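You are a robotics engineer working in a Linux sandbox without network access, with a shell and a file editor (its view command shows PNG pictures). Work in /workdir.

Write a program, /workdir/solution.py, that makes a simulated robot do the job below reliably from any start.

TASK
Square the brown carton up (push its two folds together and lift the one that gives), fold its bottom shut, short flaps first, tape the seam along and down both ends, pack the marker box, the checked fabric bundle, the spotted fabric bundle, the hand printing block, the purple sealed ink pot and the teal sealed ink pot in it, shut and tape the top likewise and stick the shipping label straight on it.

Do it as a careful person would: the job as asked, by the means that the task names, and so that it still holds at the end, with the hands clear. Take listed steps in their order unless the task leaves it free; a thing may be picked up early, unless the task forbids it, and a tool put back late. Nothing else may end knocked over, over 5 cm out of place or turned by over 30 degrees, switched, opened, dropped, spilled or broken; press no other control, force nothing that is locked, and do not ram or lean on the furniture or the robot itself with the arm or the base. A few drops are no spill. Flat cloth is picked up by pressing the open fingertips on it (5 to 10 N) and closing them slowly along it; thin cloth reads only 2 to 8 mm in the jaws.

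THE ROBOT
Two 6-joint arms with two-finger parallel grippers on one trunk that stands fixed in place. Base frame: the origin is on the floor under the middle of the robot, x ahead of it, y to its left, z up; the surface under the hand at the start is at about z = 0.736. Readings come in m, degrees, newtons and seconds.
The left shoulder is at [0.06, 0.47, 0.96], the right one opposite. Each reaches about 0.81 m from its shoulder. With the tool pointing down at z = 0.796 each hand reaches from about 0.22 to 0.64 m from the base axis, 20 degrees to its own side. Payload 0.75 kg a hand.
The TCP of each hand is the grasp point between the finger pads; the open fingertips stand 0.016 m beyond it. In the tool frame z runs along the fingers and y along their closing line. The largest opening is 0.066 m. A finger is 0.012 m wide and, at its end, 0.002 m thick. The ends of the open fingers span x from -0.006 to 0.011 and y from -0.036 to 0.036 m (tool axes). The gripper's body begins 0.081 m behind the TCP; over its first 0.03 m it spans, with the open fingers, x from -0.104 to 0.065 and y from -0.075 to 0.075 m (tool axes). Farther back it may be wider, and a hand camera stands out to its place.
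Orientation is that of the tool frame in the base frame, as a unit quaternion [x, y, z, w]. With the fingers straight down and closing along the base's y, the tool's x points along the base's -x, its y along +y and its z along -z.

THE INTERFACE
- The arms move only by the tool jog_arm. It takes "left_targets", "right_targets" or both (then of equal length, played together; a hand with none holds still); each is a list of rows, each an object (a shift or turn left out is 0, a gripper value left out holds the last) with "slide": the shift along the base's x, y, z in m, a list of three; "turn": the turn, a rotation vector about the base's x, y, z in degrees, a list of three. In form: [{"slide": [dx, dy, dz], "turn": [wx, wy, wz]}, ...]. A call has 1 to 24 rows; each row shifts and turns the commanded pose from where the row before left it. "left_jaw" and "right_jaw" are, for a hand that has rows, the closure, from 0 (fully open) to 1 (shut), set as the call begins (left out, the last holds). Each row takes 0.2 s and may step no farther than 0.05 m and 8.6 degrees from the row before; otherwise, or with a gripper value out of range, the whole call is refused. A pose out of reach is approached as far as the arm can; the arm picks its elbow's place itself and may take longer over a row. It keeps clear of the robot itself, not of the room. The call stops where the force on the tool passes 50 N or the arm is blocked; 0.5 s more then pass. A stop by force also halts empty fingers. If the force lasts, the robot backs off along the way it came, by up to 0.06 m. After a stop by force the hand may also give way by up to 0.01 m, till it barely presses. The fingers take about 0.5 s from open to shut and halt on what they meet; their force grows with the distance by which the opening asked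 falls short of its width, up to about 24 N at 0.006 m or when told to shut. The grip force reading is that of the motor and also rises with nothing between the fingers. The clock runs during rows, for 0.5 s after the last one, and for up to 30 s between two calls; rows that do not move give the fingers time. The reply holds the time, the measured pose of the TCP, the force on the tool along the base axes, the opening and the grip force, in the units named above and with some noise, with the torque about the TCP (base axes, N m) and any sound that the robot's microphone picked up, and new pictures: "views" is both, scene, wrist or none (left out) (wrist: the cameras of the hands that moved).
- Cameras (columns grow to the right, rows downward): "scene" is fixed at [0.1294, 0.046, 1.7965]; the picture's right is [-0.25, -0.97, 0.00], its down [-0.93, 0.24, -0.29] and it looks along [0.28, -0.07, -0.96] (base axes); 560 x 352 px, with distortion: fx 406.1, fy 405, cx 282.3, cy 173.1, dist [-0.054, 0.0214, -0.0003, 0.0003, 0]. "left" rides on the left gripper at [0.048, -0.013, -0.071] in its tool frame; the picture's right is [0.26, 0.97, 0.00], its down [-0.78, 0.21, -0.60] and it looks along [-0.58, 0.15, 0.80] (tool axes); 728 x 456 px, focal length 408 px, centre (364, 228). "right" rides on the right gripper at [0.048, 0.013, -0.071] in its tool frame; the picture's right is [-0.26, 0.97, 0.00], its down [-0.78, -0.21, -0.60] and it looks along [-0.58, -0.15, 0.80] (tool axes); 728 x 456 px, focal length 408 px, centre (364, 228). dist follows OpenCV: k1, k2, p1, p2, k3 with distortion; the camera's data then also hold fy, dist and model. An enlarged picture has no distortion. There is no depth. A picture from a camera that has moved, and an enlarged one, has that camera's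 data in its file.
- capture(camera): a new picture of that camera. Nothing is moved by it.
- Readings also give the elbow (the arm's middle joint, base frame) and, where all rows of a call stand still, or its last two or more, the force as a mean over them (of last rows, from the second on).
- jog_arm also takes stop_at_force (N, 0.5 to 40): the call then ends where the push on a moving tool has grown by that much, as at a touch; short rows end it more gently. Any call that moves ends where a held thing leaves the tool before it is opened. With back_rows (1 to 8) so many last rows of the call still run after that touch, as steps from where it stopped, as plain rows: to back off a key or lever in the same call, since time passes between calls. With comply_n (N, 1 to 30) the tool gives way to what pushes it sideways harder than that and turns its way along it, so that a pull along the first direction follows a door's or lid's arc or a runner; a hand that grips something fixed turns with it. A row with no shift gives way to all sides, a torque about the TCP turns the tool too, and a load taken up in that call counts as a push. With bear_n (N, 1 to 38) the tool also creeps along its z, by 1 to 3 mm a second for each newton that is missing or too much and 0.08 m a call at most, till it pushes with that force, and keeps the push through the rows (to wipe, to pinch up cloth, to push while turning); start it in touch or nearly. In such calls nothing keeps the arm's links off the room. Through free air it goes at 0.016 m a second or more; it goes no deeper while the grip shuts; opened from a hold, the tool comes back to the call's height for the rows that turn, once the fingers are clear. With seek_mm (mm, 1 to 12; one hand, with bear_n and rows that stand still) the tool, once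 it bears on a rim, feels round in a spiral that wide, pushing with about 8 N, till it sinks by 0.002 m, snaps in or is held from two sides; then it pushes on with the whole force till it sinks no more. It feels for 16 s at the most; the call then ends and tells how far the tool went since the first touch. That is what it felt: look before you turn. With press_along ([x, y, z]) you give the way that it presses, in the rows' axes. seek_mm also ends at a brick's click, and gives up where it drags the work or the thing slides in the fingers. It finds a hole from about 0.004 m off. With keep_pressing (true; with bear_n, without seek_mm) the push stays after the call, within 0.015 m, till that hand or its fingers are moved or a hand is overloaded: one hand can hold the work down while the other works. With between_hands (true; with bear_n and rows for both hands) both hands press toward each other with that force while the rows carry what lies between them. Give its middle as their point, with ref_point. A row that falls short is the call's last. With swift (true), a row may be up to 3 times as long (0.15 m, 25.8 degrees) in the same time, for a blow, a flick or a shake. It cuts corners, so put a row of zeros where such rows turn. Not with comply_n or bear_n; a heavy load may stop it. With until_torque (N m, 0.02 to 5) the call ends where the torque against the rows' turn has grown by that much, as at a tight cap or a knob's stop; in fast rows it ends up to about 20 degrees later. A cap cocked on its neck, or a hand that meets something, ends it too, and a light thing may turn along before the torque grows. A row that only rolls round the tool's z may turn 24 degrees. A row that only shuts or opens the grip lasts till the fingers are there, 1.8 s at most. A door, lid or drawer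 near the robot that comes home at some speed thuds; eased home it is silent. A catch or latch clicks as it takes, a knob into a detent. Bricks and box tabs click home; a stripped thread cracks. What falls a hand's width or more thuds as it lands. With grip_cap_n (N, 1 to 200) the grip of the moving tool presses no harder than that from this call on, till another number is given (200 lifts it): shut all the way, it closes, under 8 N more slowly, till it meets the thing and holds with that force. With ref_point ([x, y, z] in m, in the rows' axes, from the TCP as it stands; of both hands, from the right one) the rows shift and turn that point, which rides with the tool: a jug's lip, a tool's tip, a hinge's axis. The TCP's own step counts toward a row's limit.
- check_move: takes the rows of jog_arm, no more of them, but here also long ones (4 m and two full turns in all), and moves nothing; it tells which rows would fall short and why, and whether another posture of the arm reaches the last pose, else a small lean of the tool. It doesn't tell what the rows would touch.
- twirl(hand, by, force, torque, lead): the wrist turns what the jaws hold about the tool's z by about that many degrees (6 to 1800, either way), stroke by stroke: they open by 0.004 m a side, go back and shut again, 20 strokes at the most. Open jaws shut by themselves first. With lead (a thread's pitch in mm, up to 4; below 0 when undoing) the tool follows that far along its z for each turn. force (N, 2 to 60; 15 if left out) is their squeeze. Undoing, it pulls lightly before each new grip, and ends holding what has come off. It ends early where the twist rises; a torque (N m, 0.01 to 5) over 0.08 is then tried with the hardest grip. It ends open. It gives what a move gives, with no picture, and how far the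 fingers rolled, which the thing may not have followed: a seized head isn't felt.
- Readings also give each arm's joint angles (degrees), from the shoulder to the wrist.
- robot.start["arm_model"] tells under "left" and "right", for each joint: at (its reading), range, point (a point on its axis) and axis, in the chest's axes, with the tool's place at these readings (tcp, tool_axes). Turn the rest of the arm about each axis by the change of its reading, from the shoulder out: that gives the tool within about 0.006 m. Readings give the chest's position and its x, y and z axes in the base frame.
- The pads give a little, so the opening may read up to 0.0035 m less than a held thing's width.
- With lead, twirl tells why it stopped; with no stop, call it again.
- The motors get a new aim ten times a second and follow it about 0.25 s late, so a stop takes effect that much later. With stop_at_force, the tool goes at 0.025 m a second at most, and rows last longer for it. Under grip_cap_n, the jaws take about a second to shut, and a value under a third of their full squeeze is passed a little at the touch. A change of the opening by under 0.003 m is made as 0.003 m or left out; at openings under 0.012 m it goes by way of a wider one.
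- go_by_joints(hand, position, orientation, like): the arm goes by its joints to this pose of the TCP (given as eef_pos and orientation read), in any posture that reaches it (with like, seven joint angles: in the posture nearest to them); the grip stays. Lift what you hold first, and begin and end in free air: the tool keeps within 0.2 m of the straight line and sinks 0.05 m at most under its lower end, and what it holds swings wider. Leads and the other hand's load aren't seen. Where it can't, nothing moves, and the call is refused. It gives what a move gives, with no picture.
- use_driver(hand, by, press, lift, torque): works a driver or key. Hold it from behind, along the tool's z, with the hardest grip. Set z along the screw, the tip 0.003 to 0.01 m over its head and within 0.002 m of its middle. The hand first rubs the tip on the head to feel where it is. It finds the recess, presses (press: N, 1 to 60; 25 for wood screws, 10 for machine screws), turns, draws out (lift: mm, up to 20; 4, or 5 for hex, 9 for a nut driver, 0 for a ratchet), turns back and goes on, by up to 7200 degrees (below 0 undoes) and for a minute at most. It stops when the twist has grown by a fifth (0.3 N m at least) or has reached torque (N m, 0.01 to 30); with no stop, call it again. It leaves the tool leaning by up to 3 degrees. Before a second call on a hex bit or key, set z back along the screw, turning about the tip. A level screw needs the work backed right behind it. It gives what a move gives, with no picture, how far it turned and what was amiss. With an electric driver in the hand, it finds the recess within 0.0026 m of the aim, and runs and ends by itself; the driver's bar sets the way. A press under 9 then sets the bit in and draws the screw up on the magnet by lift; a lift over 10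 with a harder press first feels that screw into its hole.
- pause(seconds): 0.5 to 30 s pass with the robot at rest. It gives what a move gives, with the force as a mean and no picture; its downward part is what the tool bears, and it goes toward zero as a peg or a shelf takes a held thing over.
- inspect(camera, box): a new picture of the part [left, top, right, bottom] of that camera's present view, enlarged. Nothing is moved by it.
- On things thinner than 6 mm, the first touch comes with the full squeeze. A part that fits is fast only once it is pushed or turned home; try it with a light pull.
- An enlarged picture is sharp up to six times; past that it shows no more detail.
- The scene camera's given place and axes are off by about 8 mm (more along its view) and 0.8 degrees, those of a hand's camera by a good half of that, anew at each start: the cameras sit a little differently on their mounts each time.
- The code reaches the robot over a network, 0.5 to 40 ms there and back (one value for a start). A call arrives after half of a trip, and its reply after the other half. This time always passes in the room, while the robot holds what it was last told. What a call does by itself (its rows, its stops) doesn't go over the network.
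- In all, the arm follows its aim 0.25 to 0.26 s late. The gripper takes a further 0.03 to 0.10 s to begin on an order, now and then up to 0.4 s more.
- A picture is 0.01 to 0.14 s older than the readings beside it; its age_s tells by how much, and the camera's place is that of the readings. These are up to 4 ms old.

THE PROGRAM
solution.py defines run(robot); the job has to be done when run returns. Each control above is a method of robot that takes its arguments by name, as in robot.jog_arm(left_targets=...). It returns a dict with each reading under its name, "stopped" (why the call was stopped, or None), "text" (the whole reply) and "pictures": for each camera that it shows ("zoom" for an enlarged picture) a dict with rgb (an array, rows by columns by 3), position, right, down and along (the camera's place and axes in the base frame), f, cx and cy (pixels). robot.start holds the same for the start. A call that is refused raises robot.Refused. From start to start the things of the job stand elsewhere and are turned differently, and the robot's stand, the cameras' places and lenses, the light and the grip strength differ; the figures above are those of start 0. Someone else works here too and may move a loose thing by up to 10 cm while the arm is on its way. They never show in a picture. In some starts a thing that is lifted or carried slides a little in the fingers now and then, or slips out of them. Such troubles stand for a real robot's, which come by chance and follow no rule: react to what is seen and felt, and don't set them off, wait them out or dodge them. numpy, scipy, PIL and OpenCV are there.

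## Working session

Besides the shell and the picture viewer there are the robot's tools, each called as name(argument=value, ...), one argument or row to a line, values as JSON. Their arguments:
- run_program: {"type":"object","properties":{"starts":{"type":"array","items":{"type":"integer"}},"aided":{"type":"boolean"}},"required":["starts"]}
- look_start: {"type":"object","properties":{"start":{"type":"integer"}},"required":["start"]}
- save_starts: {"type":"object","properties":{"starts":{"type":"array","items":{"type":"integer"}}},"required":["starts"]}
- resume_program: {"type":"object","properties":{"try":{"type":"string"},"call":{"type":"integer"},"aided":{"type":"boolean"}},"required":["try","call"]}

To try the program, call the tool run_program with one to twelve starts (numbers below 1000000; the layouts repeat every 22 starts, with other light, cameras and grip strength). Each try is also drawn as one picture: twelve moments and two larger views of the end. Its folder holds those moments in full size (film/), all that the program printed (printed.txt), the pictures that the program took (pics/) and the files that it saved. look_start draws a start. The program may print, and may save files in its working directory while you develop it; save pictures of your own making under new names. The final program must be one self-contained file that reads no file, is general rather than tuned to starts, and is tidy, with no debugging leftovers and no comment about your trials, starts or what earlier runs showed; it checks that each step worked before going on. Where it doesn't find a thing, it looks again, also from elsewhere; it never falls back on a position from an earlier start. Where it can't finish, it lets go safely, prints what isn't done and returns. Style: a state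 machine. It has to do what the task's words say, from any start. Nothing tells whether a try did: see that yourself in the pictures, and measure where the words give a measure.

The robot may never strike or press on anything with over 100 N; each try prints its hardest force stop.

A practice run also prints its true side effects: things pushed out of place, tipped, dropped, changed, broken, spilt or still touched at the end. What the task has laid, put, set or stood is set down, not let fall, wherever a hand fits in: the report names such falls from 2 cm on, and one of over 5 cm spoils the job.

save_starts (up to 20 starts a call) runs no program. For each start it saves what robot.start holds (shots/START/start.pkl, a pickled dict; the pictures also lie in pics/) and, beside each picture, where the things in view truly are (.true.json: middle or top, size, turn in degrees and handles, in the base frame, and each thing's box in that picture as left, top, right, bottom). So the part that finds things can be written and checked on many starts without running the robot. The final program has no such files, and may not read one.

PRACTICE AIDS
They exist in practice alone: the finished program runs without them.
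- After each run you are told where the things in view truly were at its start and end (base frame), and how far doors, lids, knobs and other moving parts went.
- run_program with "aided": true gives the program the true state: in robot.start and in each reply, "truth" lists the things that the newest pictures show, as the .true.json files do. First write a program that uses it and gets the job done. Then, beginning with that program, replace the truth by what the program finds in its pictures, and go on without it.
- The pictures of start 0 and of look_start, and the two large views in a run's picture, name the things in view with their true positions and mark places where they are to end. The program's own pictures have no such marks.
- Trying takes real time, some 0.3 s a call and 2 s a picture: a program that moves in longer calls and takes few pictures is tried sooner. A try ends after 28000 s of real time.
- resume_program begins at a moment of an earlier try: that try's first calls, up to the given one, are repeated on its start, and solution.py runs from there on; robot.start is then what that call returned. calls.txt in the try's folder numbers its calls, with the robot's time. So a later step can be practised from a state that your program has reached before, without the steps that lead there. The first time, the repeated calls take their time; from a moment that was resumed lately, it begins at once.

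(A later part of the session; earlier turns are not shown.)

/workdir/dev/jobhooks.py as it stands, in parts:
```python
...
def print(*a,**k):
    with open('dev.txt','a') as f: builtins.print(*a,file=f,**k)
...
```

View /workdir/tmp/m.png

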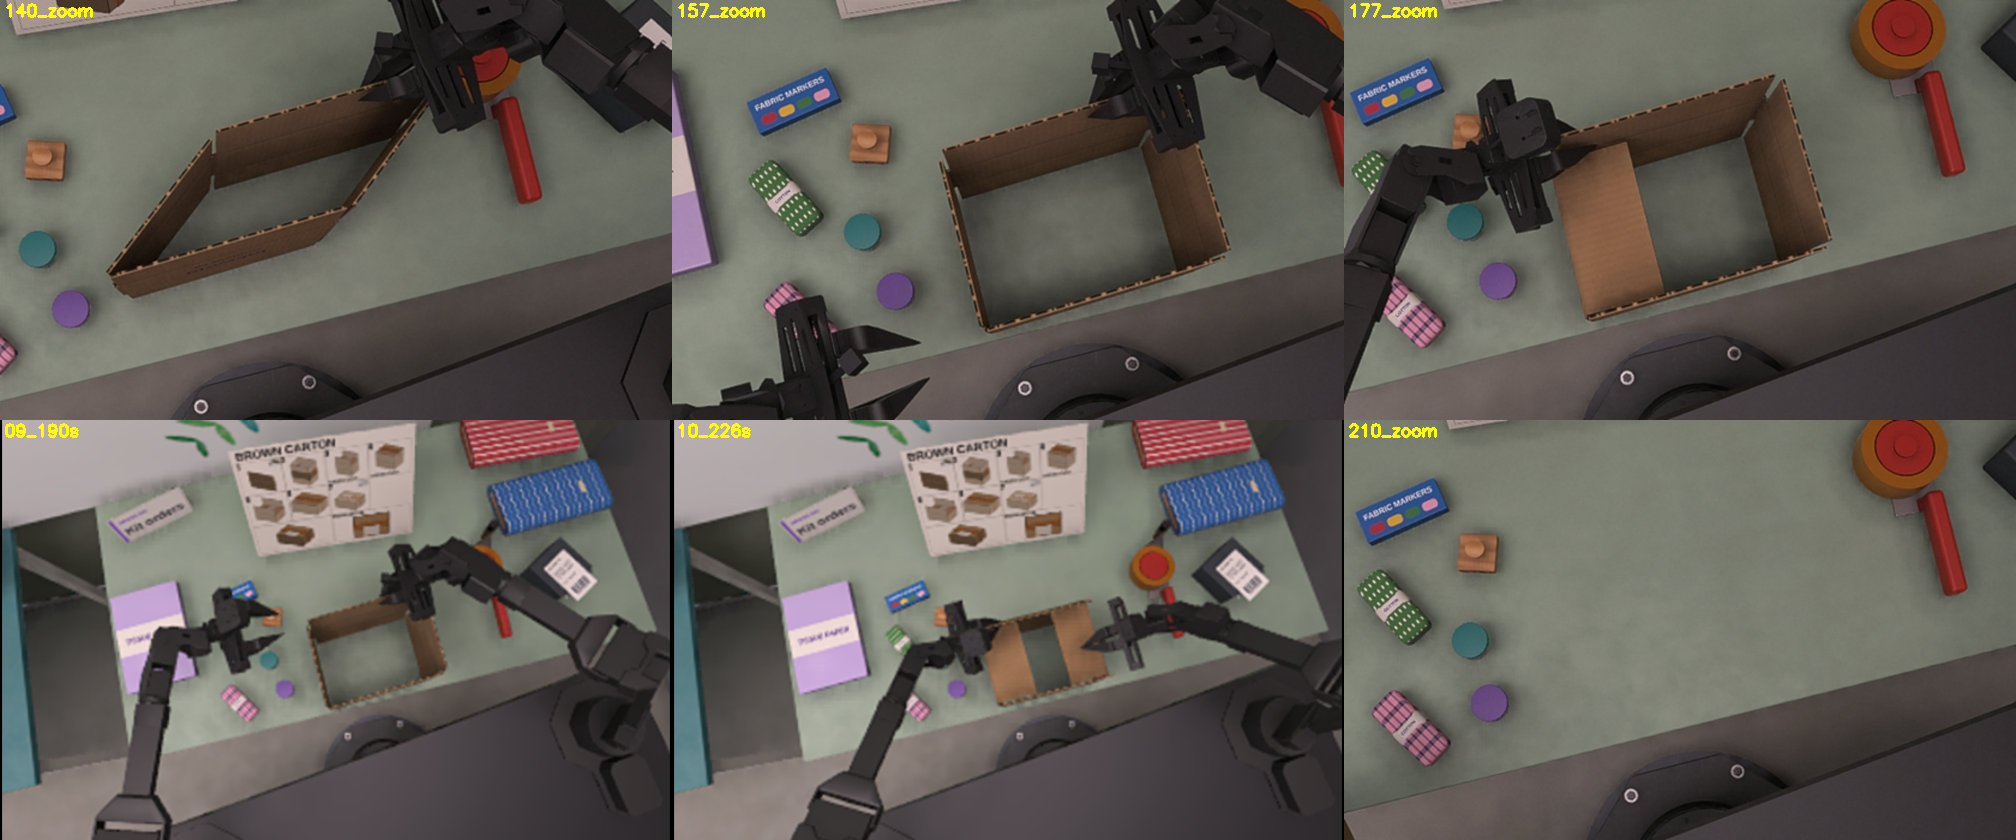

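```bash
cd /workdir && sed -n 1,238p src/60_job.py
```

```text
# ----------------------------------------------------------------- the job

LYING_X, FOLDING_Y, BEARING, LOADED_REACH = 0.475, -0.045, 15, 0.54


def lifted(side, pose, height, reach=0.575):
    """A hand's pose that much higher, drawn in if need be so that its wrist stays within reach of the shoulder."""
    wrist = pose.at(0, 0, -HAND) + height * UP - shoulder(side)
    surplus = max(norm(level(wrist)) - math.sqrt(reach ** 2 - wrist[2] ** 2), 0)
    return pose.moved(height * UP - surplus * unit(level(wrist)))


def raised(side, q, height, reach=0.575):
    """The same for a posture, with the wrist's joints unchanged."""
    return np.r_[posture(side, lifted(side, tool_pose(side, q), height, reach))[:3], q[3:]]


class Job:
    """A state machine: each state is a method that does one step, checks it and returns the next state. A failed
    check raises Trouble; each stage of the job names a state that then sees how things stand and picks up from there."""

    MOST_MISHAPS = 4

    def __init__(self, robot):
        self.rig = Rig(robot)
        self.left, self.right = self.rig.arms
        self.goods, self.gun, self.label = goods(), tape_gun(), shipping_label()
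        self.stages = [("find the things", "review_table"),
                       ("square the carton up", "review_tube"),
                       ("fold and tape its bottom", "review_flaps"),
                       ("turn it over", "review_box"),
                       *((f"pack the {good.name}", "review_good") for good in self.goods),
                       ("fold and tape its top", "review_flaps"),
                       ("stick the label on", "review_label")]
        self.table, self.crease_strength, self.mishaps = TABLE, 1.1, 0
        self.edge = self.carton = self.crease_site = self.standing_sites = self.taping_sites = None
        self.gun_in_hand = self.gun_rest = self.pick = self.inside = self.slant = None
        self.folds, self.creased, self.rips = OPEN_FLAPS, np.zeros(4), Counter()
        self.gun_dropped = self.levered = self.lid_held = self.over_carton = self.label_laid = False

    def run(self):
        state = self.get_ready
        while state:
            state = self.step(state)
        print("Not done: " + "; ".join(task for task, _ in self.stages) if self.stages else "All done.")

    def step(self, state):
        try:
            return state()
        except Trouble as trouble:
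            print(f"{state.__name__}: {trouble}")
            self.mishaps += 1
            if self.mishaps <= self.MOST_MISHAPS:
                return getattr(self, self.stages[0][1])
            return self.give_up if self.mishaps <= self.MOST_MISHAPS + 3 else None

    def end_stage(self):
        self.stages.pop(0)
        self.mishaps, self.creased, self.rips = 0, np.zeros(4), Counter()

    def give_up(self):
        self.put_down_gun()
        self.put_down_good()
        self.withdraw(self.right, self.left)

    # ---- clearing the hands

    def rise(self, arm, height=0.23):
        """Raise a hand's fingertips straight up to a height above the table."""
        arm.relax()
        track = [arm.goal_q]
        for _ in np.arange(arm.goal.at(*TIP)[2], self.table + height, 0.015):
            q = joints_for(arm.side, lifted(arm.side, tool_pose(arm.side, track[-1]), 0.015), track[-1])[0]
            track.append(q if ease(q) > -3 and np.abs(q - track[-1]).max() < 8 else raised(arm.side, track[-1], 0.015))
        self.rig.play({arm: track})

    def withdraw(self, *arms):
        """Let go, back away and park, one hand after the other; a hand that holds the carton goes last."""
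        for arm in sorted(arms, key=lambda arm: arm.holds):
            arm.relax()
            if self.levered and arm is self.left:
                self.release_back_flap()
            if np.abs(arm.goal_q - arm.parked).max() > 5:
                self.rig.hold(arm)
                self.rig.grip({arm: min(arm.opening + 0.016, WIDE)}, grip_cap_n=200)
                for length in (0.06, 0.03):
                    clear = arm.goal.moved(0.01 * UP - length * arm.goal.R[:, 2])
                    if ease(joints_for(arm.side, clear, arm.goal_q)[0]) > -6 and clear.at(0, 0, -HAND)[0] > 0.15:
                        self.rig.move({arm: clear}, speed=0.05)
                        break
                self.rise(arm, 0.32)
                self.rig.park(arm)
            self.rig.go_by_joints(arm, arm.parked)
            self.lid_held &= arm is self.right

    # ---- looking

    def views_of_table(self, arm, thing):
        """One view after another, from the scene camera and from a free hand; first those of where a thing lay."""
        def from_hand(q):
            self.rig.swing({arm: q}, jaws={arm: WIDE})
            view = self.rig.look(arm)
            self.rig.park(arm)
            return view

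        if thing.pose:
            yield self.rig.overlook(thing.pose.at(*thing.middle), 0.2)
            way = thing.pose.at(*thing.middle) - shoulder(arm.side)
            turn, nod = np.clip(-arm.side * bearing(way), -15, 35), min(122 - atan2(norm(level(way)) - 0.26, 0.45), 115)
            yield from_hand(vec(turn, -10, 95, 0, nod, 0))
        for y in (0.35, 0, 0.6, -0.35):
            yield self.rig.overlook(vec(0.48, y * arm.side, self.table), 0.26)
        yield from map(from_hand, SURVEY[[13, 4, 12, 6]])

    def past_carton(self, view):
        """A view in which the carton counts for nothing; the printing block and the tape gun have its colours."""
        elsewhere = outline(view, widened(self.carton.pieces(self.folds), 0.007)) == 0
        for colour in CARD:
            view.colours[colour] &= elsewhere
        return view

    def find(self, thing, arm, height=0.0):
        """Look until a view clearly shows the whole thing and what lies round it; failing that, take the best sight."""
        sights, region = [], (thing.pose.at(*thing.patch_at), 0.35 + 0.05 * self.mishaps) if thing.pose else (shoulder(arm.side), 0.78)
        for view in map(self.past_carton, self.views_of_table(arm, thing)):
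            for pose in thing.search(view, arm.table + height, *region):
                close = self.past_carton(self.rig.overlook(pose.at(*thing.middle), 0.07 + norm(thing.high - thing.low) / 2))
                pose = thing.refine([view, close], pose)
                whole = view if view.shows(view.project(np.vstack(thing.at(pose))), 15).all() else close
                likeness, unseen = thing.likeness(whole, pose), self.hidden_share(whole, thing, pose)
                if likeness > 0.8 and unseen < 0.25:
                    thing.pose = pose
                    return
                if likeness > thing.least_likeness:
                    sights.append((likeness - 0.3 * unseen, pose))
        if not sights:
            raise Trouble(f"the {thing.name} is not to be seen")
        thing.pose = max(sights, key=lambda sight: sight[0])[1]

    def hidden_share(self, view, thing, pose):
        """How much of a thing's least visible piece the arms hide, and the carton if the thing lies beyond that."""
        middle, camera = pose.at(*thing.middle), view.pose.p
        beyond = norm(level(middle - camera)) > norm(level(self.carton.middle - camera)) and not self.carton.contains(middle)
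        screens = view.arms + (self.carton.pieces(self.folds) if beyond and self.carton.square else [])
        return max(hidden(view, [piece], screens) for piece in thing.at(pose))

    @staticmethod
    def confirm(thing, view, within=0.012):
        """Make sure, with a hand about to take a thing, that it still lies where it was seen; gives its shift.
        If the two sights disagree again and again, it is the cameras that do, and they get more leeway."""
        pose = thing.refine([view], thing.pose)
        shift = pose.at(*thing.middle) - thing.pose.at(*thing.middle)
        if share(view, thing.colours, outline(view, thing.at(pose))) < 0.2 or norm(shift) > within * (1 + thing.alarms):
            thing.alarms += 1
            raise Trouble(f"the {thing.name} has been moved")
        thing.alarms = 0
        return shift

    def confirm_carton(self, folds=OPEN_FLAPS):
        """The same for the carton, however it stands or lies."""
        middle = self.carton.middle
        view = self.rig.overlook(middle, 0.25)

        def pieces(x, y, yaw):
            return self.carton._replace(pose=self.carton.pose.swung(middle, UP, yaw).moved(vec(x, y, 0))).pieces(folds)

        x, y, yaw = fit([view], CARD, pieces, (0, 0, 0), (0.01, 0.01, 4), stiffness=100)
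        if math.hypot(x, y) > 0.009 + 0.002 * self.mishaps or abs(yaw) > 4:
            raise Trouble("the carton has been moved")

    def check_carton(self, view, pieces):
        region = outline(view, pieces)
        bare = cv2.erode(np.uint8(view.painted("table")), np.ones((7, 7), np.uint8))
        if share(view, CARD, region) < min(0.3, 0.55 - 0.7 * hidden(view, pieces, view.arms)) or bare[region > 0].mean() > 0.03:
            raise Trouble("the carton is not as it should be")

    def spot_carton(self, height):
        """A view of the whole working place, and the middle of the carton in it if its top is so high."""
        view = self.rig.overlook(vec(0.45, 0, self.table), 0.4)
        spots = blobs(view, CARD, self.table + height, 0.35)
        if not len(spots):
            raise Trouble("the carton is not to be seen")
        return view, spots[0]

    def see_flat_carton(self):
        view, spot = self.spot_carton(0)
        x, y, yaw = fit([view], ("card",), lambda *place: flat_carton(*place, self.table), (*spot[:2], 0), (0.03, 0.03, 12))
        self.carton = Carton(lying(x, y, self.table, yaw, 2), 2, False)
        self.check_carton(view, self.carton.pieces())
        return view

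    def see_lying_carton(self, middle, *corner):
        def carton(x, y, yaw, corner=90):
            return Carton(lying(x, y, self.table, yaw, max(corner, 2)), max(corner, 2), self.carton.upright)

        view = self.rig.overlook(middle, 0.28)
        self.carton = carton(*fit([view], CARD, lambda *numbers: carton(*numbers).pieces(),
                                  (*middle[:2], 0, *corner), (0.02, 0.02, 6, 8)[:3 + len(corner)]))
        self.check_carton(view, self.carton.pieces())

    def fit_carton(self, folds, sheared):
        """Find the standing carton near where it was."""
        def carton(x, y, yaw, corner=90):
            return Carton(placed(x, y, self.table, yaw), corner, self.carton.upright)

        view, count = self.rig.overlook(self.carton.middle, 0.23), 3 + sheared
        if sheared:
            self.carton = max(map(self.carton.sheared, range(15, 100, 5)),
                              key=lambda option: np.vdot(view.evidence(CARD), outline(view, option.pieces(folds))))
        guess, steps = (*self.carton.pose.p[:2], self.carton.pose.yaw, self.carton.corner), (0.012, 0.012, 5, 6)
        self.carton = carton(*fit([view], CARD, lambda *numbers: carton(*numbers).pieces(folds), guess[:count], steps[:count], stiffness=60))
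        self.folds = folds
        return view

    def see_carton(self, folds=OPEN_FLAPS, sheared=False):
        view = self.fit_carton(folds, sheared)
        self.check_carton(view, self.carton.pieces(folds))
        return view

    def see_short_flaps(self):
        """A fold that failed may have left less of a crease than it was meant to."""
        view = self.fit_carton(self.sprung, not self.carton.upright)
        evidence = view.evidence(CARD)
        options = [self.creased * (*shares, 1, 1) for shares in itertools.product(np.linspace(1, 0, 6), repeat=2)]
        self.creased = max(options, key=lambda creased: np.vdot(evidence, outline(view, self.carton.pieces(creased / 2))))

    def stands_at(self, site, shift, turn):
        return norm(level(self.carton.pose.p - site.p)) < shift and abs(self.carton.pose.yaw - site.yaw) < turn

    def stands_for_taping(self):
        """Whether the gun can get round the carton; there is more leeway toward the right shoulder."""
        site = self.taping_sites[self.carton.upright].then(placed(-0.005, -0.007, 0, 1.5))
        return self.stands_at(site, 0.021 + 0.002 * self.mishaps, 4 + 0.5 * self.mishaps)

    # ---- getting ready
```

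```bash
cd /workdir && sed -n 390,722p src/60_job.py
```

```text
        return self.stand_up

    def stand_up(self):
        """Take the lying carton by the upper flap of its near end and stand it on its far end."""
        rig, right = self.rig, self.right
        square = self.carton.sheared(90)
        pinch = square.back_pinch(-28)
        pinch = pinch.moved((square.back_pinch(0).p[2] - pinch.p[2]) * UP)
        before = pinch.moved(-0.055 * pinch.R[:, 2])
        rig.swing({right: posture(-1, before.moved(0.1 * UP), -1)}, jaws={right: 0.056})
        rig.move({right: before})
        self.confirm_carton()
        rig.move({right: pinch}, speed=0.08)
        rig.grip({right: SHUT})
        rig.move({right: square.back_pinch(-18)}, speed=0.05)
        self.check_pinch(right)
        site = self.standing_sites[self.carton.upright]
        site = site.moved((right.table - site.p[2]) * UP)
        rig.cross(right, standing_track(right.goal_q, self.carton, site))
        rig.settle(right)
        self.carton = square._replace(pose=site)
        rig.move({right: [self.carton.back_pinch(0).moved(height * UP) for height in (0.008, -0.002)]}, speed=0.03)
        rig.move({right: self.carton.back_pinch(-3).moved(max(-right.lag()[2], 0) * UP)}, speed=0.03)
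        self.check_pinch(right)
        self.see_carton(sheared=not self.carton.upright)
        self.end_stage()
        return self.let_go if self.carton.upright else self.crease_walls

    def pinch_front_flap(self):
        rig, left, pinch = self.rig, self.left, self.carton.front_pinch
        rig.swing({left: posture(1, pinch.moved(0.07 * UP), -1)}, jaws={left: 0.03})
        rig.settle(left)
        rig.move({left: pinch}, speed=0.06)
        rig.grip({left: SHUT})
        self.check_pinch(left)

    def crease_walls(self):
        """The open tube springs back askew: shear it well past square by its long flaps, so that it stays open."""
        rig, left, right = self.rig, self.left, self.right
        start, back = self.carton, right.goal
        self.pinch_front_flap()

        def shift(corner):
            y = start.sheared(90).pose.p[1]
            return (np.interp(corner, [min(start.corner, 80), 90, 140], [y, FOLDING_Y, FOLDING_Y + 0.025]) - y) * Y

        for corners, force in (((58, 74, 90), 1.4), ((105, 120, 130, 140), 2.6), ((120, 105, 88), 0)):
            for arm in rig.arms:
                arm.push_point, arm.push = TIP, -arm.side * force * start.pose.R[:, 1]
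            rig.move({left: [start.sheared(corner).front_pinch.moved(shift(corner)) for corner in corners],
                      right: [back.moved(shift(corner)) for corner in corners]}, speed=0.06)
        rig.grip({left: 0.03})
        rig.move({left: [left.goal.moved(vec(0, aside, 0.06)) for aside in (0.01, 0.16)]}, speed=0.1)
        self.carton = start._replace(pose=start.pose.moved(shift(90)))
        self.see_carton(sheared=True)
        if not self.carton.square:
            raise Trouble("the carton does not stay square")
        return self.fold_left

    def review_tube(self):
        """See whether the open tube lies or stands."""
        self.withdraw(*self.rig.arms)
        view, spot = self.spot_carton(0.05)
        evidence = view.evidence(CARD) - 0.2

        def standing(x, y, yaw, corner):
            return Carton(placed(x, y, self.table, yaw), corner, False)

        def lying_down(x, y, yaw, corner):
            return Carton(lying(x, y, self.table, yaw, max(corner, 2)), max(corner, 2), False)

        def merit(carton):
            return np.vdot(evidence, outline(view, carton.pieces()))

        def fitted(shape):
            guesses = itertools.product(*(spot[:2, None] + np.arange(-0.05, 0.04, 0.02)), range(-24, 25, 12), range(10, 101, 18))
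            for guess in sorted(guesses, key=lambda guess: -merit(shape(*guess)))[:3]:
                yield shape(*fit([view], CARD, lambda *numbers: shape(*numbers).pieces(), guess, (0.012, 0.012, 6, 8)))

        self.carton = max(*fitted(lying_down), *fitted(standing), key=merit)
        self.check_carton(view, self.carton.pieces())
        if self.carton.pose.R[2, 2] < 0.5:
            return self.line_up
        self.end_stage()
        return self.brace

    @staticmethod
    def check_pinch(arm):
        if not 0.0012 < arm.opening < 0.008:
            raise Trouble(f"the {arm.name} hand does not hold the flap")

    # ---- folding the flaps

    def bend(self, stroke, folds, brace=None):
        """Fold a flap with the force that its crease takes, while the other hand braces the carton against it."""
        arm, rest = stroke.arm, self.creased[stroke.flap.index] / 2
        for fold in folds:
            outward, force = stroke.flap.outward(fold), stroke.force(fold - rest) * self.crease_strength
            arm.push_point, arm.push = TIP + stroke.aside * Y, -force * outward
            goals, ways = {arm: stroke.pose(fold)}, {arm: -outward}
            if brace:
                brace.push_point, brace.push = brace.goal.local(stroke.point(fold)), force * level(outward)
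                goals[brace], ways[brace] = brace.goal, level(outward)
            self.rig.move(goals, speed=0.04)
            if any(norm(hand.goal.p - hand.pose.p) > 0.018 for hand in goals):
                raise Trouble("the flap does not give")
            self.creased[stroke.flap.index] = max(fold, 2 * rest)
            lack = sum(hand.lag() @ way for hand, way in ways.items()) / sum((hand.give(way) for hand, way in ways.items()), 0.001)
            self.crease_strength = np.clip(self.crease_strength + 0.6 * lack / stroke.force(max(fold, 20)), 0.55, 1.7)

    @property
    def sprung(self):
        """The flaps' folds when no hand holds them; a long flap that leans in traps the short ones."""
        folds = self.creased / 2
        return (85, 85, *folds[BACK:]) if folds[BACK] > 15 else folds

    def press_lid(self, arm):
        """Bear down on the shut flaps."""
        arm.relax(-BEARING * UP)
        self.rig.hold(*self.rig.arms, rows=2)
        if abs(arm.lag()[2]) > 0.009:
            raise Trouble(f"the {arm.name} hand does not rest on the shut flaps")

    def draw_tube(self, site, folds):
        """Draw the open tube to a site by its front flap; between two hands it would fold up."""
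        self.pinch_front_flap()
        self.carton = Carton(site, 90, False).sheared(self.carton.corner)
        self.rig.move({self.left: self.carton.front_pinch}, speed=0.04)
        self.withdraw(self.left)
        self.see_carton(folds, sheared=True)

    def brace(self):
        """Hold the standing carton by its back flap, and draw it to its place if it has strayed."""
        rig, right = self.rig, self.right
        site = self.standing_sites[1] if self.carton.upright else placed(self.standing_sites[0].p[0], FOLDING_Y, self.table, -4)
        self.see_carton(self.sprung, sheared=not self.carton.upright)
        if ease(posture(-1, self.carton.back_pinch(0))) < -12:
            (self.slide_carton if self.carton.upright else self.draw_tube)(site, self.sprung)
        pinch = self.carton.back_pinch(0)
        over = pinch.moved(self.carton.pose.R @ vec(0, -0.035, 0.06))
        rig.swing({right: posture(-1, over.moved(self.carton.pose.R @ vec(-0.03, -0.065, 0.01)))}, jaws={right: 0.046})
        rig.move({right: over}, speed=0.08)
        rig.settle(right, within=0.002)
        self.confirm_carton(self.sprung)
        rig.move({right: pinch}, speed=0.06)
        rig.grip({right: SHUT})
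        self.check_pinch(right)
        placed_well = Carton(site, 90, self.carton.upright).sheared(self.carton.corner)
        if not self.stands_at(placed_well.pose, 0.022, 6):
            self.carton = placed_well
            rig.move({right: [pinch.moved(0.003 * UP), self.carton.back_pinch(0).moved(0.003 * UP), self.carton.back_pinch(0)]}, speed=0.04)
            rig.settle(right, within=0.003)
            self.see_carton(self.sprung, sheared=not self.carton.upright)
        if self.carton.upright and self.goods:
            return self.let_go
        return self.fold_left if self.carton.square else self.crease_walls

    @property
    def left_stroke(self):
        flap = self.carton.flaps[LEFT]
        return Stroke(self.left, flap, 0.05, HALF_WIDE - 0.016, pitched(flap.inward, STRADDLE), -0.019)

    def fold_left(self):
        """Shut the left flap with the front finger, from so near the back wall that the push does not shear the tube.
        The jaws then stand astride the back flap, and pinch it."""
        rig, left, right = self.rig, self.left, self.right
        self.carton = self.carton.sheared(90)
        stroke = self.left_stroke
        rig.swing({left: posture(1, stroke.pose(0, 0.04).moved(0.08 * UP), -1)}, jaws={left: -2 * stroke.aside})
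        rig.move({left: stroke.pose(0, 0.04)}, speed=0.08)
        rig.settle(left)
        rig.move({left: stroke.pose(0)}, speed=0.05)
        self.bend(stroke, (5, 15, 30, 45, 60, 75), right)
        right.relax()
        left.push = left.push * 0.6
        rig.move({left: stroke.pose(90), right: right.goal}, speed=0.04)
        if left.lag()[2] < -0.009:
            raise Trouble("the left flap does not shut")
        rig.settle(left, within=0.002, gain=0.5)
        rig.grip({left: SHUT})
        self.check_pinch(left)
        left.relax()
        rig.grip({left: SHUT, right: 0.046})
        rig.move({right: [right.goal.moved(self.carton.pose.R @ shift) for shift in (vec(0, -0.035, 0.06), vec(-0.03, -0.1, 0.07))]}, speed=0.08)
        rig.park(right)
        self.see_carton((80, *self.sprung[RIGHT:]), sheared=True)
        if not self.carton.square:
            raise Trouble("the carton has gone out of square")
        return self.fold_right

    def fold_right(self):
        """Shut the right flap, and lever the back flap over both short ones so that it holds them down."""
        rig, left, right, axes = self.rig, self.left, self.right, self.carton.pose.R
        stroke = Stroke(right, self.carton.flaps[RIGHT], 0.06, 0.02, axes @ pitched(Y, 64))
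        rig.swing({right: posture(-1, stroke.pose(0, 0.02).moved(0.07 * UP))}, jaws={right: SHUT})
        rig.move({right: [stroke.pose(0, 0.02), stroke.pose(0, 0.003)]}, speed=0.08)
        self.bend(stroke, (15, 30, 45, 60, 75, 88), left)
        if right.lag()[2] < -0.003:  # The flap has caught on the back wall; drawing it outward squares the tube.
            rig.move({right: stroke._replace(radius=0.05).pose(90)}, speed=0.02)
        left.relax()
        back = self.carton.flaps[BACK]
        left.push_point, left.push, pinch = left.goal.local(back.hinge), -6 * UP, left.goal
        for fold, torque in ((20, 0.5), (LEVERED, 0.6)):
            left.twist = torque * back.axis
            rig.move({left: pinch.swung(back.hinge, back.axis, fold)}, speed=0.04)
        self.creased[BACK], self.levered = LEVERED, True
        self.check_pinch(left)
        right.relax()
        rig.move({right: [right.goal.moved(axes @ shift) for shift in (vec(0, -0.02, 0.025), vec(-0.01, -0.08, 0.04), vec(-0.01, -0.08, 0.11))]}, speed=0.08)
        return self.carry_over

    def carry_over(self):
        """Carry the carton by its long flaps to where the tape gun can get round it."""
        rig, left, right = self.rig, self.left, self.right
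        self.see_carton((88, 88, LEVERED, 0))
        site, pinch = self.taping_sites[self.carton.upright], self.carton.pinch(-1)
        rig.move({right: pinch.moved(0.06 * UP)}, jaws={right: 0.036})
        rig.move({right: pinch}, speed=0.06)
        rig.grip({right: SHUT})
        self.check_pinch(right)
        start = self.carton.pose
        site = site.moved((start.p[2] - site.p[2]) * UP)
        way = [start.toward(site, done).moved(0.008 * UP) for done in np.linspace(0, 1, 7)] + [site]
        left.relax()
        rig.move({arm: [pose.then(start.inverse().then(arm.goal)) for pose in way] for arm in rig.arms}, speed=0.05)
        left.relax(-6 * UP)
        rig.hold(left)
        self.check_pinch(left)
        rig.grip({right: 0.036})
        rig.move({right: [right.goal.moved(0.055 * UP), right.goal.moved(site.R @ vec(-0.04, 0, 0.055))]}, speed=0.08)
        self.carton = self.carton._replace(pose=site)
        self.see_carton((88, 88, LEVERED, 0))
        return self.fold_front

    def fold_front(self):
        """Crease the front flap with one finger opposite the left hand, so that the push does not turn the carton.
        Then shut it where the left hand keeps its room; the other finger now backs the front wall."""
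        rig, left, right = self.rig, self.left, self.right
        stroke = Stroke(right, self.carton.flaps[FRONT], 0.055, 0.045, self.carton.pose.R @ rot(Y, -20) @ pitched(Y, 30), -WIDE / 2)
        nearer = stroke._replace(along=-0.04)
        rig.move({right: [stroke.pose(0, 0.03).moved(0.04 * UP), stroke.pose(0, 0.02), stroke.pose(0, 0.002)]}, speed=0.1, jaws={right: WIDE})
        self.bend(stroke, range(15, 91, 15), left)
        left.relax(-6 * UP)
        right.relax()
        rig.move({left: [left.goal] * 4, right: [stroke.pose(70), stroke.pose(50), stroke.pose(35, 0.006), nearer.pose(35, 0.006)]}, speed=0.07)
        self.bend(nearer, (45, 60, 75, 90), left)
        self.press_lid(right)
        return self.fold_back

    def release_back_flap(self):
        """Ease the levered flap back first; it would jam in open jaws that stand askew to it."""
        rig, left, back = self.rig, self.left, self.carton.flaps[BACK]
        self.levered = False
        left.relax()
        rig.move({left: left.goal.swung(back.hinge, back.axis, self.sprung[BACK] - LEVERED)}, speed=0.05)
        rig.grip({left: 0.036})
        rig.move({left: [left.goal.moved(self.carton.pose.R @ vec(-0.012, 0.075, height)) for height in (0.04, 0.07)]}, speed=0.08)

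    @property
    def back_stroke(self):
        return Stroke(self.left, self.carton.flaps[BACK], 0.066, -0.05, self.carton.pose.R @ pitched(-Y, 35), 0.019)

    def fold_back(self):
        """Let the back flap go, shut it from outside and hold both long flaps down with the left hand."""
        rig, left, right = self.rig, self.left, self.right
        self.release_back_flap()
        self.see_carton((90, 90, self.sprung[BACK], 90))
        axes, stroke = self.carton.pose.R, self.back_stroke
        rig.swing({left: posture(1, stroke.pose(15, 0.01).moved(axes @ vec(0, 0.16, 0.06)))}, speed=0.1)
        rig.move({left: [stroke.pose(15, 0.01).moved(axes @ vec(0, 0.05, 0.05)), stroke.pose(15, 0.01)]}, speed=0.08)
        self.bend(stroke, (45, 60, 75, 90))
        left.push_point = TIP
        right.relax()
        self.press_lid(left)
        rig.move({right: right.goal.moved(axes @ vec(-0.03, -0.05, 0.08))})
        rig.park(right)
        self.see_carton(SHUT_FLAPS)
        if not self.stands_for_taping():
            raise Trouble("the carton has strayed from its place")
        self.lid_held = True
        return self.take_gun

    def review_flaps(self):
        """Begin again at the last point where the flaps could be left to themselves."""
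        site = self.taping_sites[self.carton.upright]
        self.put_down_gun()
        if self.lid_held and self.mishaps < 3:
            self.withdraw(self.right)
            self.press_lid(self.left)
            self.see_carton(SHUT_FLAPS)
            if self.stands_for_taping():
                return self.take_gun
        self.withdraw(*self.rig.arms)
        if self.rips["far end"] and self.gun_dropped:
            return self.tidy_gun
        if self.rips.pop("far end", 0):
            return self.check_tape
        if not self.creased[BACK]:
            self.see_short_flaps()
            return self.brace
        stuck_down = self.rips["near half"] > 2
        self.slide_carton(site, SHUT_FLAPS if stuck_down else self.sprung)
        return self.steady_lid if stuck_down else self.retake_back_flap

    def retake_back_flap(self):
        rig, left, right, axes = self.rig, self.left, self.right, self.carton.pose.R
        back, upright = self.carton.flaps[BACK], self.left_stroke.pose(90)
        pinch = upright.swung(back.hinge, back.axis, self.sprung[BACK])
        before = pinch.moved(-0.07 * pinch.R[:, 2])
        rig.swing({left: posture(1, before.moved(0.05 * UP), -1)}, jaws={left: 0.03})
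        rig.move({left: before}, speed=0.08)
        rig.settle(left)
        rig.move({left: pinch}, speed=0.05)
        rig.grip({left: SHUT})
        self.check_pinch(left)
        left.push_point, left.push = left.goal.local(back.hinge), -6 * UP
        rig.move({left: upright.swung(back.hinge, back.axis, LEVERED)}, speed=0.04)
        self.levered = True
        rig.swing({right: posture(-1, self.carton.pinch(-1).moved(axes @ vec(-0.04, 0, 0.055)))})
        return self.fold_front

    def steady_lid(self):
        """Hold flaps down again that are taped already."""
        rig, left, pose = self.rig, self.left, self.back_stroke.pose(90)
        rig.swing({left: posture(1, pose.moved(self.carton.pose.R @ vec(0, 0.05, 0.08)))}, jaws={left: 0.036})
        rig.move({left: [pose.moved(0.02 * UP), pose]}, speed=0.04)
        left.push_point = TIP
        self.press_lid(left)
        self.lid_held = True
        return self.take_gun

    # ---- taping
```

```bash
cd /workdir && cat src/50_carton.py
```

```text
# -------------------------------------------------------------- the carton
# Its frame has the origin in the middle of the end that it stands on, x toward the back wall, y along the seam
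# toward the left wall and z up the walls. `corner` is the angle between its walls: 2 when flat, 90 when square.

HALF_LONG, HALF_WIDE, WALL, FLAP, BOARD = 0.12, 0.085, 0.101, 0.0855, 0.0035
TUBE = WALL + 2 * FLAP
STRADDLE, LEVERED = 55, 46
SEAM = np.arange(-0.11, 0.111, 0.02)
CARD = ("card", "tape")
LEFT, RIGHT, BACK, FRONT = range(4)
OPEN_FLAPS, SHUT_FLAPS = (0,) * 4, (90,) * 4


def lying(x, y, table, yaw, corner):
    """The frame of a carton that lies on its front wall, its middle over (x, y) and its bottom toward the robot."""
    away = heading(yaw)
    return Pose(vec(x, y, table + BOARD + HALF_WIDE * sin(corner)) + away * TUBE / 2,
                np.column_stack([UP, np.cross(UP, away), -away]))


class Flap:
    """One of the four upper flaps; its fold is 0 when it stands in line with its wall and 90 when it is shut."""

    def __init__(self, index, hinge, inward, up, half_length):
        self.index, self.hinge, self.inward, self.up, self.half_length = index, hinge, inward, up, half_length
        self.axis = np.cross(up, inward)

    def outward(self, fold):
        return self.up * sin(fold) - self.inward * cos(fold)

    def point(self, fold, radius, along):
        """A point of its outer face."""
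        return (self.hinge + self.axis * along + radius * (self.up * cos(fold) + self.inward * sin(fold))
                + BOARD * self.outward(fold))

    def sheet(self, fold, length):
        outer = [self.point(fold, radius, along) for radius in (0, length) for along in (-self.half_length, self.half_length)]
        return np.vstack([outer, outer - BOARD * self.outward(fold)])

    def torque(self, fold):
        """About what it takes to crease it (N m)."""
        return np.interp(fold, [0, 5, 22, 55, 75, 90], [0, 1.8, 3.2, 3.9, 3.9, 3.2]) * self.half_length


class Carton(namedtuple("Carton", "pose corner upright")):
    """The carton as it was last seen; it is upright once it stands on its shut bottom."""

    @property
    def rim(self):
        return WALL + (BOARD if self.upright else FLAP)

    @property
    def lid(self):
        """The frame in the middle of the shut flaps' upper face."""
        return self.pose.moved((self.rim + 0.0015) * UP)

    def end(self, side):
        """The frame in the middle of an end wall's upper edge, with y down that wall."""
        return self.lid.then(Pose(side * (HALF_LONG + BOARD) * Y, rot(X, -90)))

    def before_end(self, side):
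        """A hand's pose from which its camera sees the end wall on its side."""
        x, way = (0.05, -120) if side > 0 else (-0.09, 45)
        return self.lid.then(tip_at(vec(x, 0.2 * side, 0.01), pitched(heading(way), 15)))

    @property
    def middle(self):
        return self.pose.at(0, 0, (self.rim + FLAP) / 2)

    @property
    def square(self):
        return abs(self.corner - 90) < 11

    def contains(self, point):
        return (np.abs(self.pose.local(point)[:2]) < (HALF_WIDE, HALF_LONG)).all()

    def sheared(self, corner):
        """The carton as it would stand at another corner angle while its back wall is held."""
        shift = HALF_WIDE * (heading(self.corner - 90) - heading(corner - 90))
        return Carton(self.pose.moved(self.pose.R @ shift), corner, self.upright)

    @property
    def flaps(self):
        across = heading(self.corner - 90)
        ends = [(sign * HALF_LONG * Y - BOARD * UP, -sign * heading(self.corner), HALF_WIDE) for sign in (1, -1)]
        sides = [(sign * HALF_WIDE * across, -sign * X, HALF_LONG) for sign in (1, -1)]
        return [Flap(index, self.pose.at(*(hinge + self.rim * UP)), self.pose.R @ inward, self.pose.R[:, 2], half_length)
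                for index, (hinge, inward, half_length) in enumerate(ends + sides)]

    def pinch(self, side):
        """The right hand's pose on the upright back (1) or front (-1) flap."""
        return self.lid.then(tip_at(vec(side * (HALF_WIDE + BOARD / 2), -0.04, FLAP - 0.035), pitched(Y, 36)))

    @property
    def front_pinch(self):
        """The left hand's pose on the front flap, with its camera upward."""
        flap = self.flaps[FRONT]
        return tip_at(flap.point(0, FLAP - 0.023, 0.025), self.pose.R @ frame(vec(0, -sin(48), -cos(48)), -X))

    def back_pinch(self, bend):
        """The right hand's pose on the back flap with its camera upward, and with that flap bent in."""
        hand = tip_at(vec(HALF_WIDE + BOARD / 2, -0.04, self.rim + FLAP - 0.04), frame(vec(0, sin(30), -cos(30)), X))
        return self.sheared(90).pose.then(hand.swung(vec(HALF_WIDE, 0, self.rim), Y, -bend))

    def at_corners(self, side, pose, gap=0.0):
        """A hand's pose with its open jaws astride the back left or the front right edge, were the carton at a pose."""
        skew = 18 + 0.45 * pose.yaw
        way = -side * heading(90 - skew)
        between = side * (vec(HALF_WIDE + BOARD, HALF_LONG + BOARD, 0) - WIDE / 2 * heading(skew)) + 0.67 * self.rim * UP
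        return pose.then(tip_at(between - 0.003 * way + side * gap * heading(60), pitched(way, 55)))

    def pieces(self, folds=OPEN_FLAPS):
        pieces = [flap.sheet(fold, FLAP) for flap, fold in zip(self.flaps, folds)]
        walls = [flap.sheet(0, -self.pose.local(flap.hinge)[2]) for flap in self.flaps]
        return pieces + ([np.vstack(walls)] if self.upright else walls)


def flat_carton(x, y, yaw, table):
    return [np.vstack(Carton(lying(x, y, table, yaw, 2), 2, False).pieces())]


def straddle(crease, yaw, corner, gap=0.0):
    """Tool poses (left, right) in which the open jaws straddle the two folds of a carton that rests on a crease."""
    left = heading(yaw + 90)
    front = atan2(HALF_WIDE * sin(corner), HALF_LONG + HALF_WIDE * cos(corner)) * np.interp(corner, [2, 20], [0, 1])
    front += np.interp(corner, [70, 120], [0, 8])
    end = corner - front
    spread = np.interp(corner, [2, 45, 90], [12, 14, 25])
    poses = []
    for side, length, lower, upper in ((1, 2 * HALF_LONG, front, end), (-1, 2 * HALF_WIDE, end, front)):
        out, tilt = side * left, upper + spread
        fold = crease + length * (out * cos(lower) + UP * sin(lower))
        tip = fold + out * gap - UP * np.interp(corner, [18, 30], [0.0015 if side > 0 else 0.003, 0])
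        axes = frame(-out * sin(tilt) - UP * cos(tilt), left * cos(tilt) - side * UP * sin(tilt))
        poses.append(tip_at(tip, axes, side * WIDE / 2))
    return poses


def standing_track(q, carton, end):
    """The right arm's joint track that turns the pinched carton to another frame, just clear of the table."""
    start, square = carton.sheared(90).pose, Carton(placed(0, 0, 0, 0), 90, carton.upright)
    corners = np.vstack(square.sheared(min(carton.corner + 16, 90)).pieces())
    middle, final, track = corners.mean(0), posture(-1, end.moved(0.012 * UP).then(square.back_pinch(-7))), []
    for done in np.linspace(0, 1, 37)[1:]:
        even = q + (final - q) * done
        held = square.back_pinch(np.interp(done, [0, 0.3, 1], [-18, -4, -7])).inverse()
        wanted = start.at(*middle) * (1 - done) + end.at(*middle) * done
        wanted[2] = end.p[2] + np.interp(done, [0, 0.2, 0.5, 1], [0, 0, 0.018, 0.012])

        def miss(arm_joints):
            tube = tool_pose(-1, np.r_[arm_joints, even[3:]]).then(held)
            return np.r_[tube.at(*middle)[:2], tube.points(corners)[:, 2].min()] - wanted

        track.append(np.r_[optimize.least_squares(miss, even[:3]).x, even[3:]])
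    return track


def touching(point, outward, axes, aside=0.0):
    """The tool pose in which the edge of a fingertip rests on a face at a point."""
    return tip_at(point + outward * (np.abs(outward @ axes) @ vec(0.006, 0.0012, 0)), axes, aside)


def tape_contrast(view, face, places):
    """How much a face's middle differs from the card on either side, at those places along its y that no arm hides."""
    def shade(y, low, high):
        points = [(side * x, y + along, 0) for side in (1, -1) for x in np.linspace(low, high, 6) for along in (-0.003, 0, 0.003)]
        return np.median(view.shades_at(face.points(points)), axis=0)

    clear = [y for y in places if hidden(view, [face.points(drum(0, y, 0.014, 0, 0))], view.arms) < 0.2]
    return np.array([norm(shade(y, 0.004, 0.014) - shade(y, 0.042, 0.065)) for y in clear or places])


def at_ends(side, pivot, gap=0.0):
    """A hand's pose with its shut fingers on an end wall; their ends only grip when they meet it nearly square."""
    outward = side * Y
    return pivot.then(touching((HALF_LONG + BOARD + gap) * outward, outward, pitched(-outward, 83)))


class Stroke(namedtuple("Stroke", "arm flap radius along axes aside", defaults=[0.0])):
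    """How a fingertip folds a flap: where it touches the flap, and how the hand is held."""

    def point(self, fold):
        return self.flap.point(fold, self.radius, self.along)

    def pose(self, fold, gap=0.0):
        outward = self.flap.outward(fold)
        return touching(self.point(fold) + gap * outward, outward, self.axes, self.aside)

    def force(self, fold):
        return self.flap.torque(fold) / self.radius


def floor_plan(view, pose):
    """The shades inside the open carton at a pose, laid out as from above."""
    grid = np.stack(np.meshgrid(np.arange(-0.06, 0.061, 0.002), np.arange(-0.11, 0.111, 0.002), [0.025]), -1)[:, :, 0]
    return view.shades_at(pose.points(grid))


def change_between(before, after):
    """How fully the most changed patch, of about a small good's size, differs between two floor plans."""
    change = cv2.GaussianBlur(after - before, (0, 0), 1)
    changed = np.linalg.norm((change - np.median(change, axis=(0, 1))) * (2, 2, 1), axis=-1) > 0.2
    return cv2.blur(np.float32(changed), (17, 17), borderType=cv2.BORDER_CONSTANT).max()
```

```bash
cd /workdir && cat > solution.py <<'EOF'
def run(robot):
    s = robot.start
    print({k: v for k, v in s.items() if k not in ("pictures", "text", "arm_model", "truth")})
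    robot.inspect(camera="scene", box=[190, 150, 330, 260])
    r = robot.capture(camera="left")
    r = robot.capture(camera="right")
    r = robot.capture(camera="scene")
    for t in r.get("truth", []):
        if "carton" in str(t.get("name")):
            print({k: v for k, v in t.items() if k != "box"})
EOF
cat dev/mk.sh; sed -n 1,200p src/20_rig.py | grep -n "def \|holds" 
```

```text
#!/bin/bash
# mk.sh 'python config lines' [extra files]
cd /workdir/dev; c="$1"; shift; (cat ../src/*.py jobhooks.py "$@"; echo; echo "$c") > ../solution.py; python3 -m py_compile ../solution.py
15:    def __init__(self, picture, pose, tint=None, arms=()):
21:    def project(self, points):
29:    def rays(self, pixels):
36:    def at_height(self, pixels, z):
40:    def shows(self, pixels, border=2):
45:    def shades(self):
50:    def shades_at(self, points):
55:    def colours(self):
64:    def painted(self, *names):
67:    def evidence(self, colours):
71:def stated_pose(picture):
76:def scene_camera(stated, error):
80:def hand_camera(side, q, stated, error):
81:    """Where a hand's camera truly is; `error` holds the joints' zero errors and the shift and turn of its mount."""
95:    def __init__(self, name, side):
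102:    def read(self, reply):
112:    def q(self):
116:    def pose(self):
120:    def goal(self):
124:    def holds(self):
127:    def rest(self):
133:    def relax(self, push=(0, 0, 0)):
137:    def correct(self, gain):
144:    def levers(self, q):
148:    def lag(self):
151:    def give(self, direction):
155:    def aims(self, track):
168:    def row_to(self, aim):
174:def steps_between(a, b, slide, turn):
178:def subdivided(paths, slide, turn):
188:def evened(tracks, most=7):
200:    def __init__(self, robot):
```

resume_program(
  try="175_start105",
  call=161,
  aided=true,
)

```text
start 105: the program ran to its end; ended at 230 s after 4 calls; force stops 0; side effects: kit carton back is still touched; kit carton left bottom is still touched; kit carton back bottom is still touched; kit carton right bottom is still touched; picture: runs/176_start105/film.png
truly, at the start (base frame, m): brown carton middle [0.421, -0.04, 0.736], turned -84.0 degrees; marker box middle [0.666, 0.229, 0.744], turned -85.0 degrees; brown carton inside top [0.377, -0.045, 0.823], turned -84.0 degrees; checked fabric bundle middle [0.398, 0.3, 0.75], turned -62.0 degrees; spotted fabric bundle middle [0.549, 0.275, 0.75], turned -67.0 degrees; hand printing block middle [0.58, 0.154, 0.756], turned -113.0 degrees; sealed ink pot middle [0.391, 0.181, 0.755], turned -66.0 degrees; sealed ink pot middle [0.472, 0.196, 0.755], turned -102.0 degrees; shipping label middle [0.41, -0.586, 0.809], turned -67.0 degrees; brown carton left wall middle [0.418, -0.005, 0.743], turned to 2.0 degrees (shut 90.0, open 0.0); brown carton left top flap middle [0.507, 0.004, 0.743], turned to 0.0 degrees (shut 90.0, open 0.0); brown carton left bottom flap middle [0.328, -0.015, 0.743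], turned to 0.0 degrees (shut 90.0, open 0.0); brown carton front bottom flap middle [0.328, -0.051, 0.736], turned to 0.0 degrees (shut 90.0, open 0.0); brown carton front top flap middle [0.515, -0.03, 0.736], turned to 0.0 degrees (shut 90.0, open 0.0); brown carton back bottom flap middle [0.347, -0.22, 0.746], turned to 0.0 degrees (shut 90.0, open 0.0); brown carton back wall middle [0.44, -0.209, 0.746], turned to 178.0 degrees (shut 90.0, open 0.0)
truly, at the end (base frame, m): brown carton middle [0.303, -0.031, 0.871], turned -94.0 degrees; marker box middle [0.666, 0.229, 0.744], turned -85.0 degrees; brown carton inside top [0.388, -0.037, 0.917], turned -94.0 degrees; checked fabric bundle middle [0.398, 0.3, 0.75], turned -62.0 degrees; spotted fabric bundle middle [0.549, 0.275, 0.75], turned -67.0 degrees; hand printing block middle [0.58, 0.154, 0.756], turned -113.0 degrees; sealed ink pot middle [0.391, 0.181, 0.755], turned -66.0 degrees; sealed ink pot middle [0.472, 0.196, 0.755], turned -102.0 degrees; shipping label middle [0.41, -0.586, 0.809], turned -67.0 degrees; brown carton right bottom flap middle [0.382, -0.113, 0.927], turned to 80.4 degrees (shut 90.0, open 0.0); brown carton right wall middle [0.382, -0.156, 0.873], turned to 91.5 degrees (shut 90.0, open 0.0); brown carton left bottom flap middle [0.395, 0.044, 0.922], turned to 87.0 degrees (shut 90.0, open 0.0); brown carton back bottom flap middle [0.456, -0.036, 0.964], turned to 25.0 degrees (shut 90.0, open 0.0); brown carton back wall middle [0.477, -0.038, 0.875], turned to 88.4 degrees (shut 90.0, open 0.0); brown carton left wall middle [0.398, 0.087, 0.873], turned to 91.5 degrees (shut 90.0, open 0.0); brown carton front bottom flap middle [0.3, -0.031, 0.964], turned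 to -1.5 degrees (shut 90.0, open 0.0)
truly, parts that move: brown carton left wall turns from 90 (shut) to 0 (open) degrees: 2 at the start, 2 to 135 on the way, 91.5 at the end; brown carton left top flap turns from 90 (shut) to 0 (open) degrees: 0 at the start, -1.2 to 0.2 on the way, -1.2 at the end; brown carton left bottom flap turns from 90 (shut) to 0 (open) degrees: 0 at the start, 0 to 90.8 on the way, 87 at the end; brown carton front bottom flap turns from 90 (shut) to 0 (open) degrees: 0 at the start, -1.6 to 1.1 on the way, -1.5 at the end; brown carton front top flap turns from 90 (shut) to 0 (open) degrees: 0 at the start, 0 to 1.4 on the way, 1 at the end; brown carton back bottom flap turns from 90 (shut) to 0 (open) degrees: 0 at the start, -9.4 to 25 on the way, 25 at the end; brown carton back wall turns from 90 (shut) to 0 (open) degrees: 178 at the start, 45 to 178 on the way, 88.4 at the end; brown carton back top flap turns from 90 (shut) to 0 (open) degrees: 0 at the start, -0.6 to 1.6 on the way, 0.6 at the end
ation': [0.703, 0.458, -0.098, 0.536], 'left_ft_force': [6.6, 2.3, 11.3], 'left_ft_torque': [1.64, 2.7, -0.83], 'left_opening': 0.0185, 'left_grip_force': 32.5, 'left_joint angles': [38.6, 27.0, 0.0, 100.4, -69.6, -27.8, 8.1], 'left_elbow': [0.2081, 0.3519, 1.1998], 'right_eef_pos': [0.3594, -0.1204, 0.9425], 'right_orientation': [-0.58, 0.614, 0.368, 0.388], 'right_ft_force': [3.0, 0.6, 8.3], 'right_ft_torque': [0.04, 0.02, -0.1], 'right_opening': 0.0, 'right_grip_force': 20.8, 'right_joint angles': [30.3, 12.4, 0.0, 122.5, 93.7, 49.0, -128.5], 'right_elbow': [0.166, -0.4081, 1.24], "left joints allow a turn about the tool's z of": [170.0, -180.0], 'chest position': [-0.0001, 0.0001, 0.96], 'chest axes': [[1.0, 0.0, 0.0002], [0.0, 1.0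, -0.0002], [-0.0002, 0.0002, 1.0]]}
{'name': 'brown carton', 'centre': [0.303, -0.031, 0.871], 'size': [0.24, 0.101, 0.004], 'yaw': -94.0, 'tilt': 89, 'foot_top_z': [0.82, 0.921]}
{'name': 'brown carton inside', 'top': [0.388, -0.037, 0.917], 'size': [0.228, 0.158], 'yaw': -94.0}
{'name': 'brown carton right bottom flap', 'centre': [0.382, -0.113, 0.927], 'handles': [[0.356, -0.078, 0.932]], 'moves': 'turns', 'axis': [-1.0, 0.04, -0.02], 'pivot': [0.38, -0.156, 0.919], 'now': 80.4, 'shut_open': [90.0, 0.0]}
{'name': 'brown carton right wall', 'centre': [0.382, -0.156, 0.873], 'moves': 'turns', 'axis': [-0.02, 0.0, 1.0], 'pivot': [0.297, -0.151, 0.871], 'now': 91.5, 'shut_open': [90.0, 0.0]}
{'name': 'brown carton left bottom flap', 'centre': [0.395, 0.044, 0.922], 'handles': [[0.421, 0.009, 0.924]], 'moves': 'turns', 'axis': [1.0, -0.04, 0.02], 'pivot': [0.397, 0.087, 0.919], 'now': 87.0, 'shut_open': [90.0, 0.0]}
{'name': 'brown carton back bottom flap', 'centre': [0.456, -0.036, 0.964], 'handles': [[0.438, -0.074, 0.995]], 'moves': 'turns', 'axis': [-0.07, -1.0, 0.0], 'pivot': [0.475, -0.038, 0.925], 'now': 25.0, 'shut_open': [90.0, 0.0]}
{'name': 'brown carton back wall', 'centre': [0.477, -0.038, 0.875], 'moves': 'turns', 'axis': [-0.02, 0.0, 1.0], 'pivot': [0.467, -0.157, 0.875], 'now': 88.4, 'shut_open': [90.0, 0.0]}
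{'name': 'brown carton left wall', 'centre': [0.398, 0.087, 0.873], 'moves': 'turns', 'axis': [-0.02, 0.0, 1.0], 'pivot': [0.483, 0.082, 0.875], 'now': 91.5, 'shut_open': [90.0, 0.0]}
{'name': 'brown carton front bottom flap', 'centre': [0.3, -0.031, 0.964], 'handles': [[0.3, 0.008, 0.999]], 'moves': 'turns', 'axis': [0.07, 1.0, 0.0], 'pivot': [0.302, -0.031, 0.921], 'now': -1.5, 'shut_open': [90.0, 0.0]}
```

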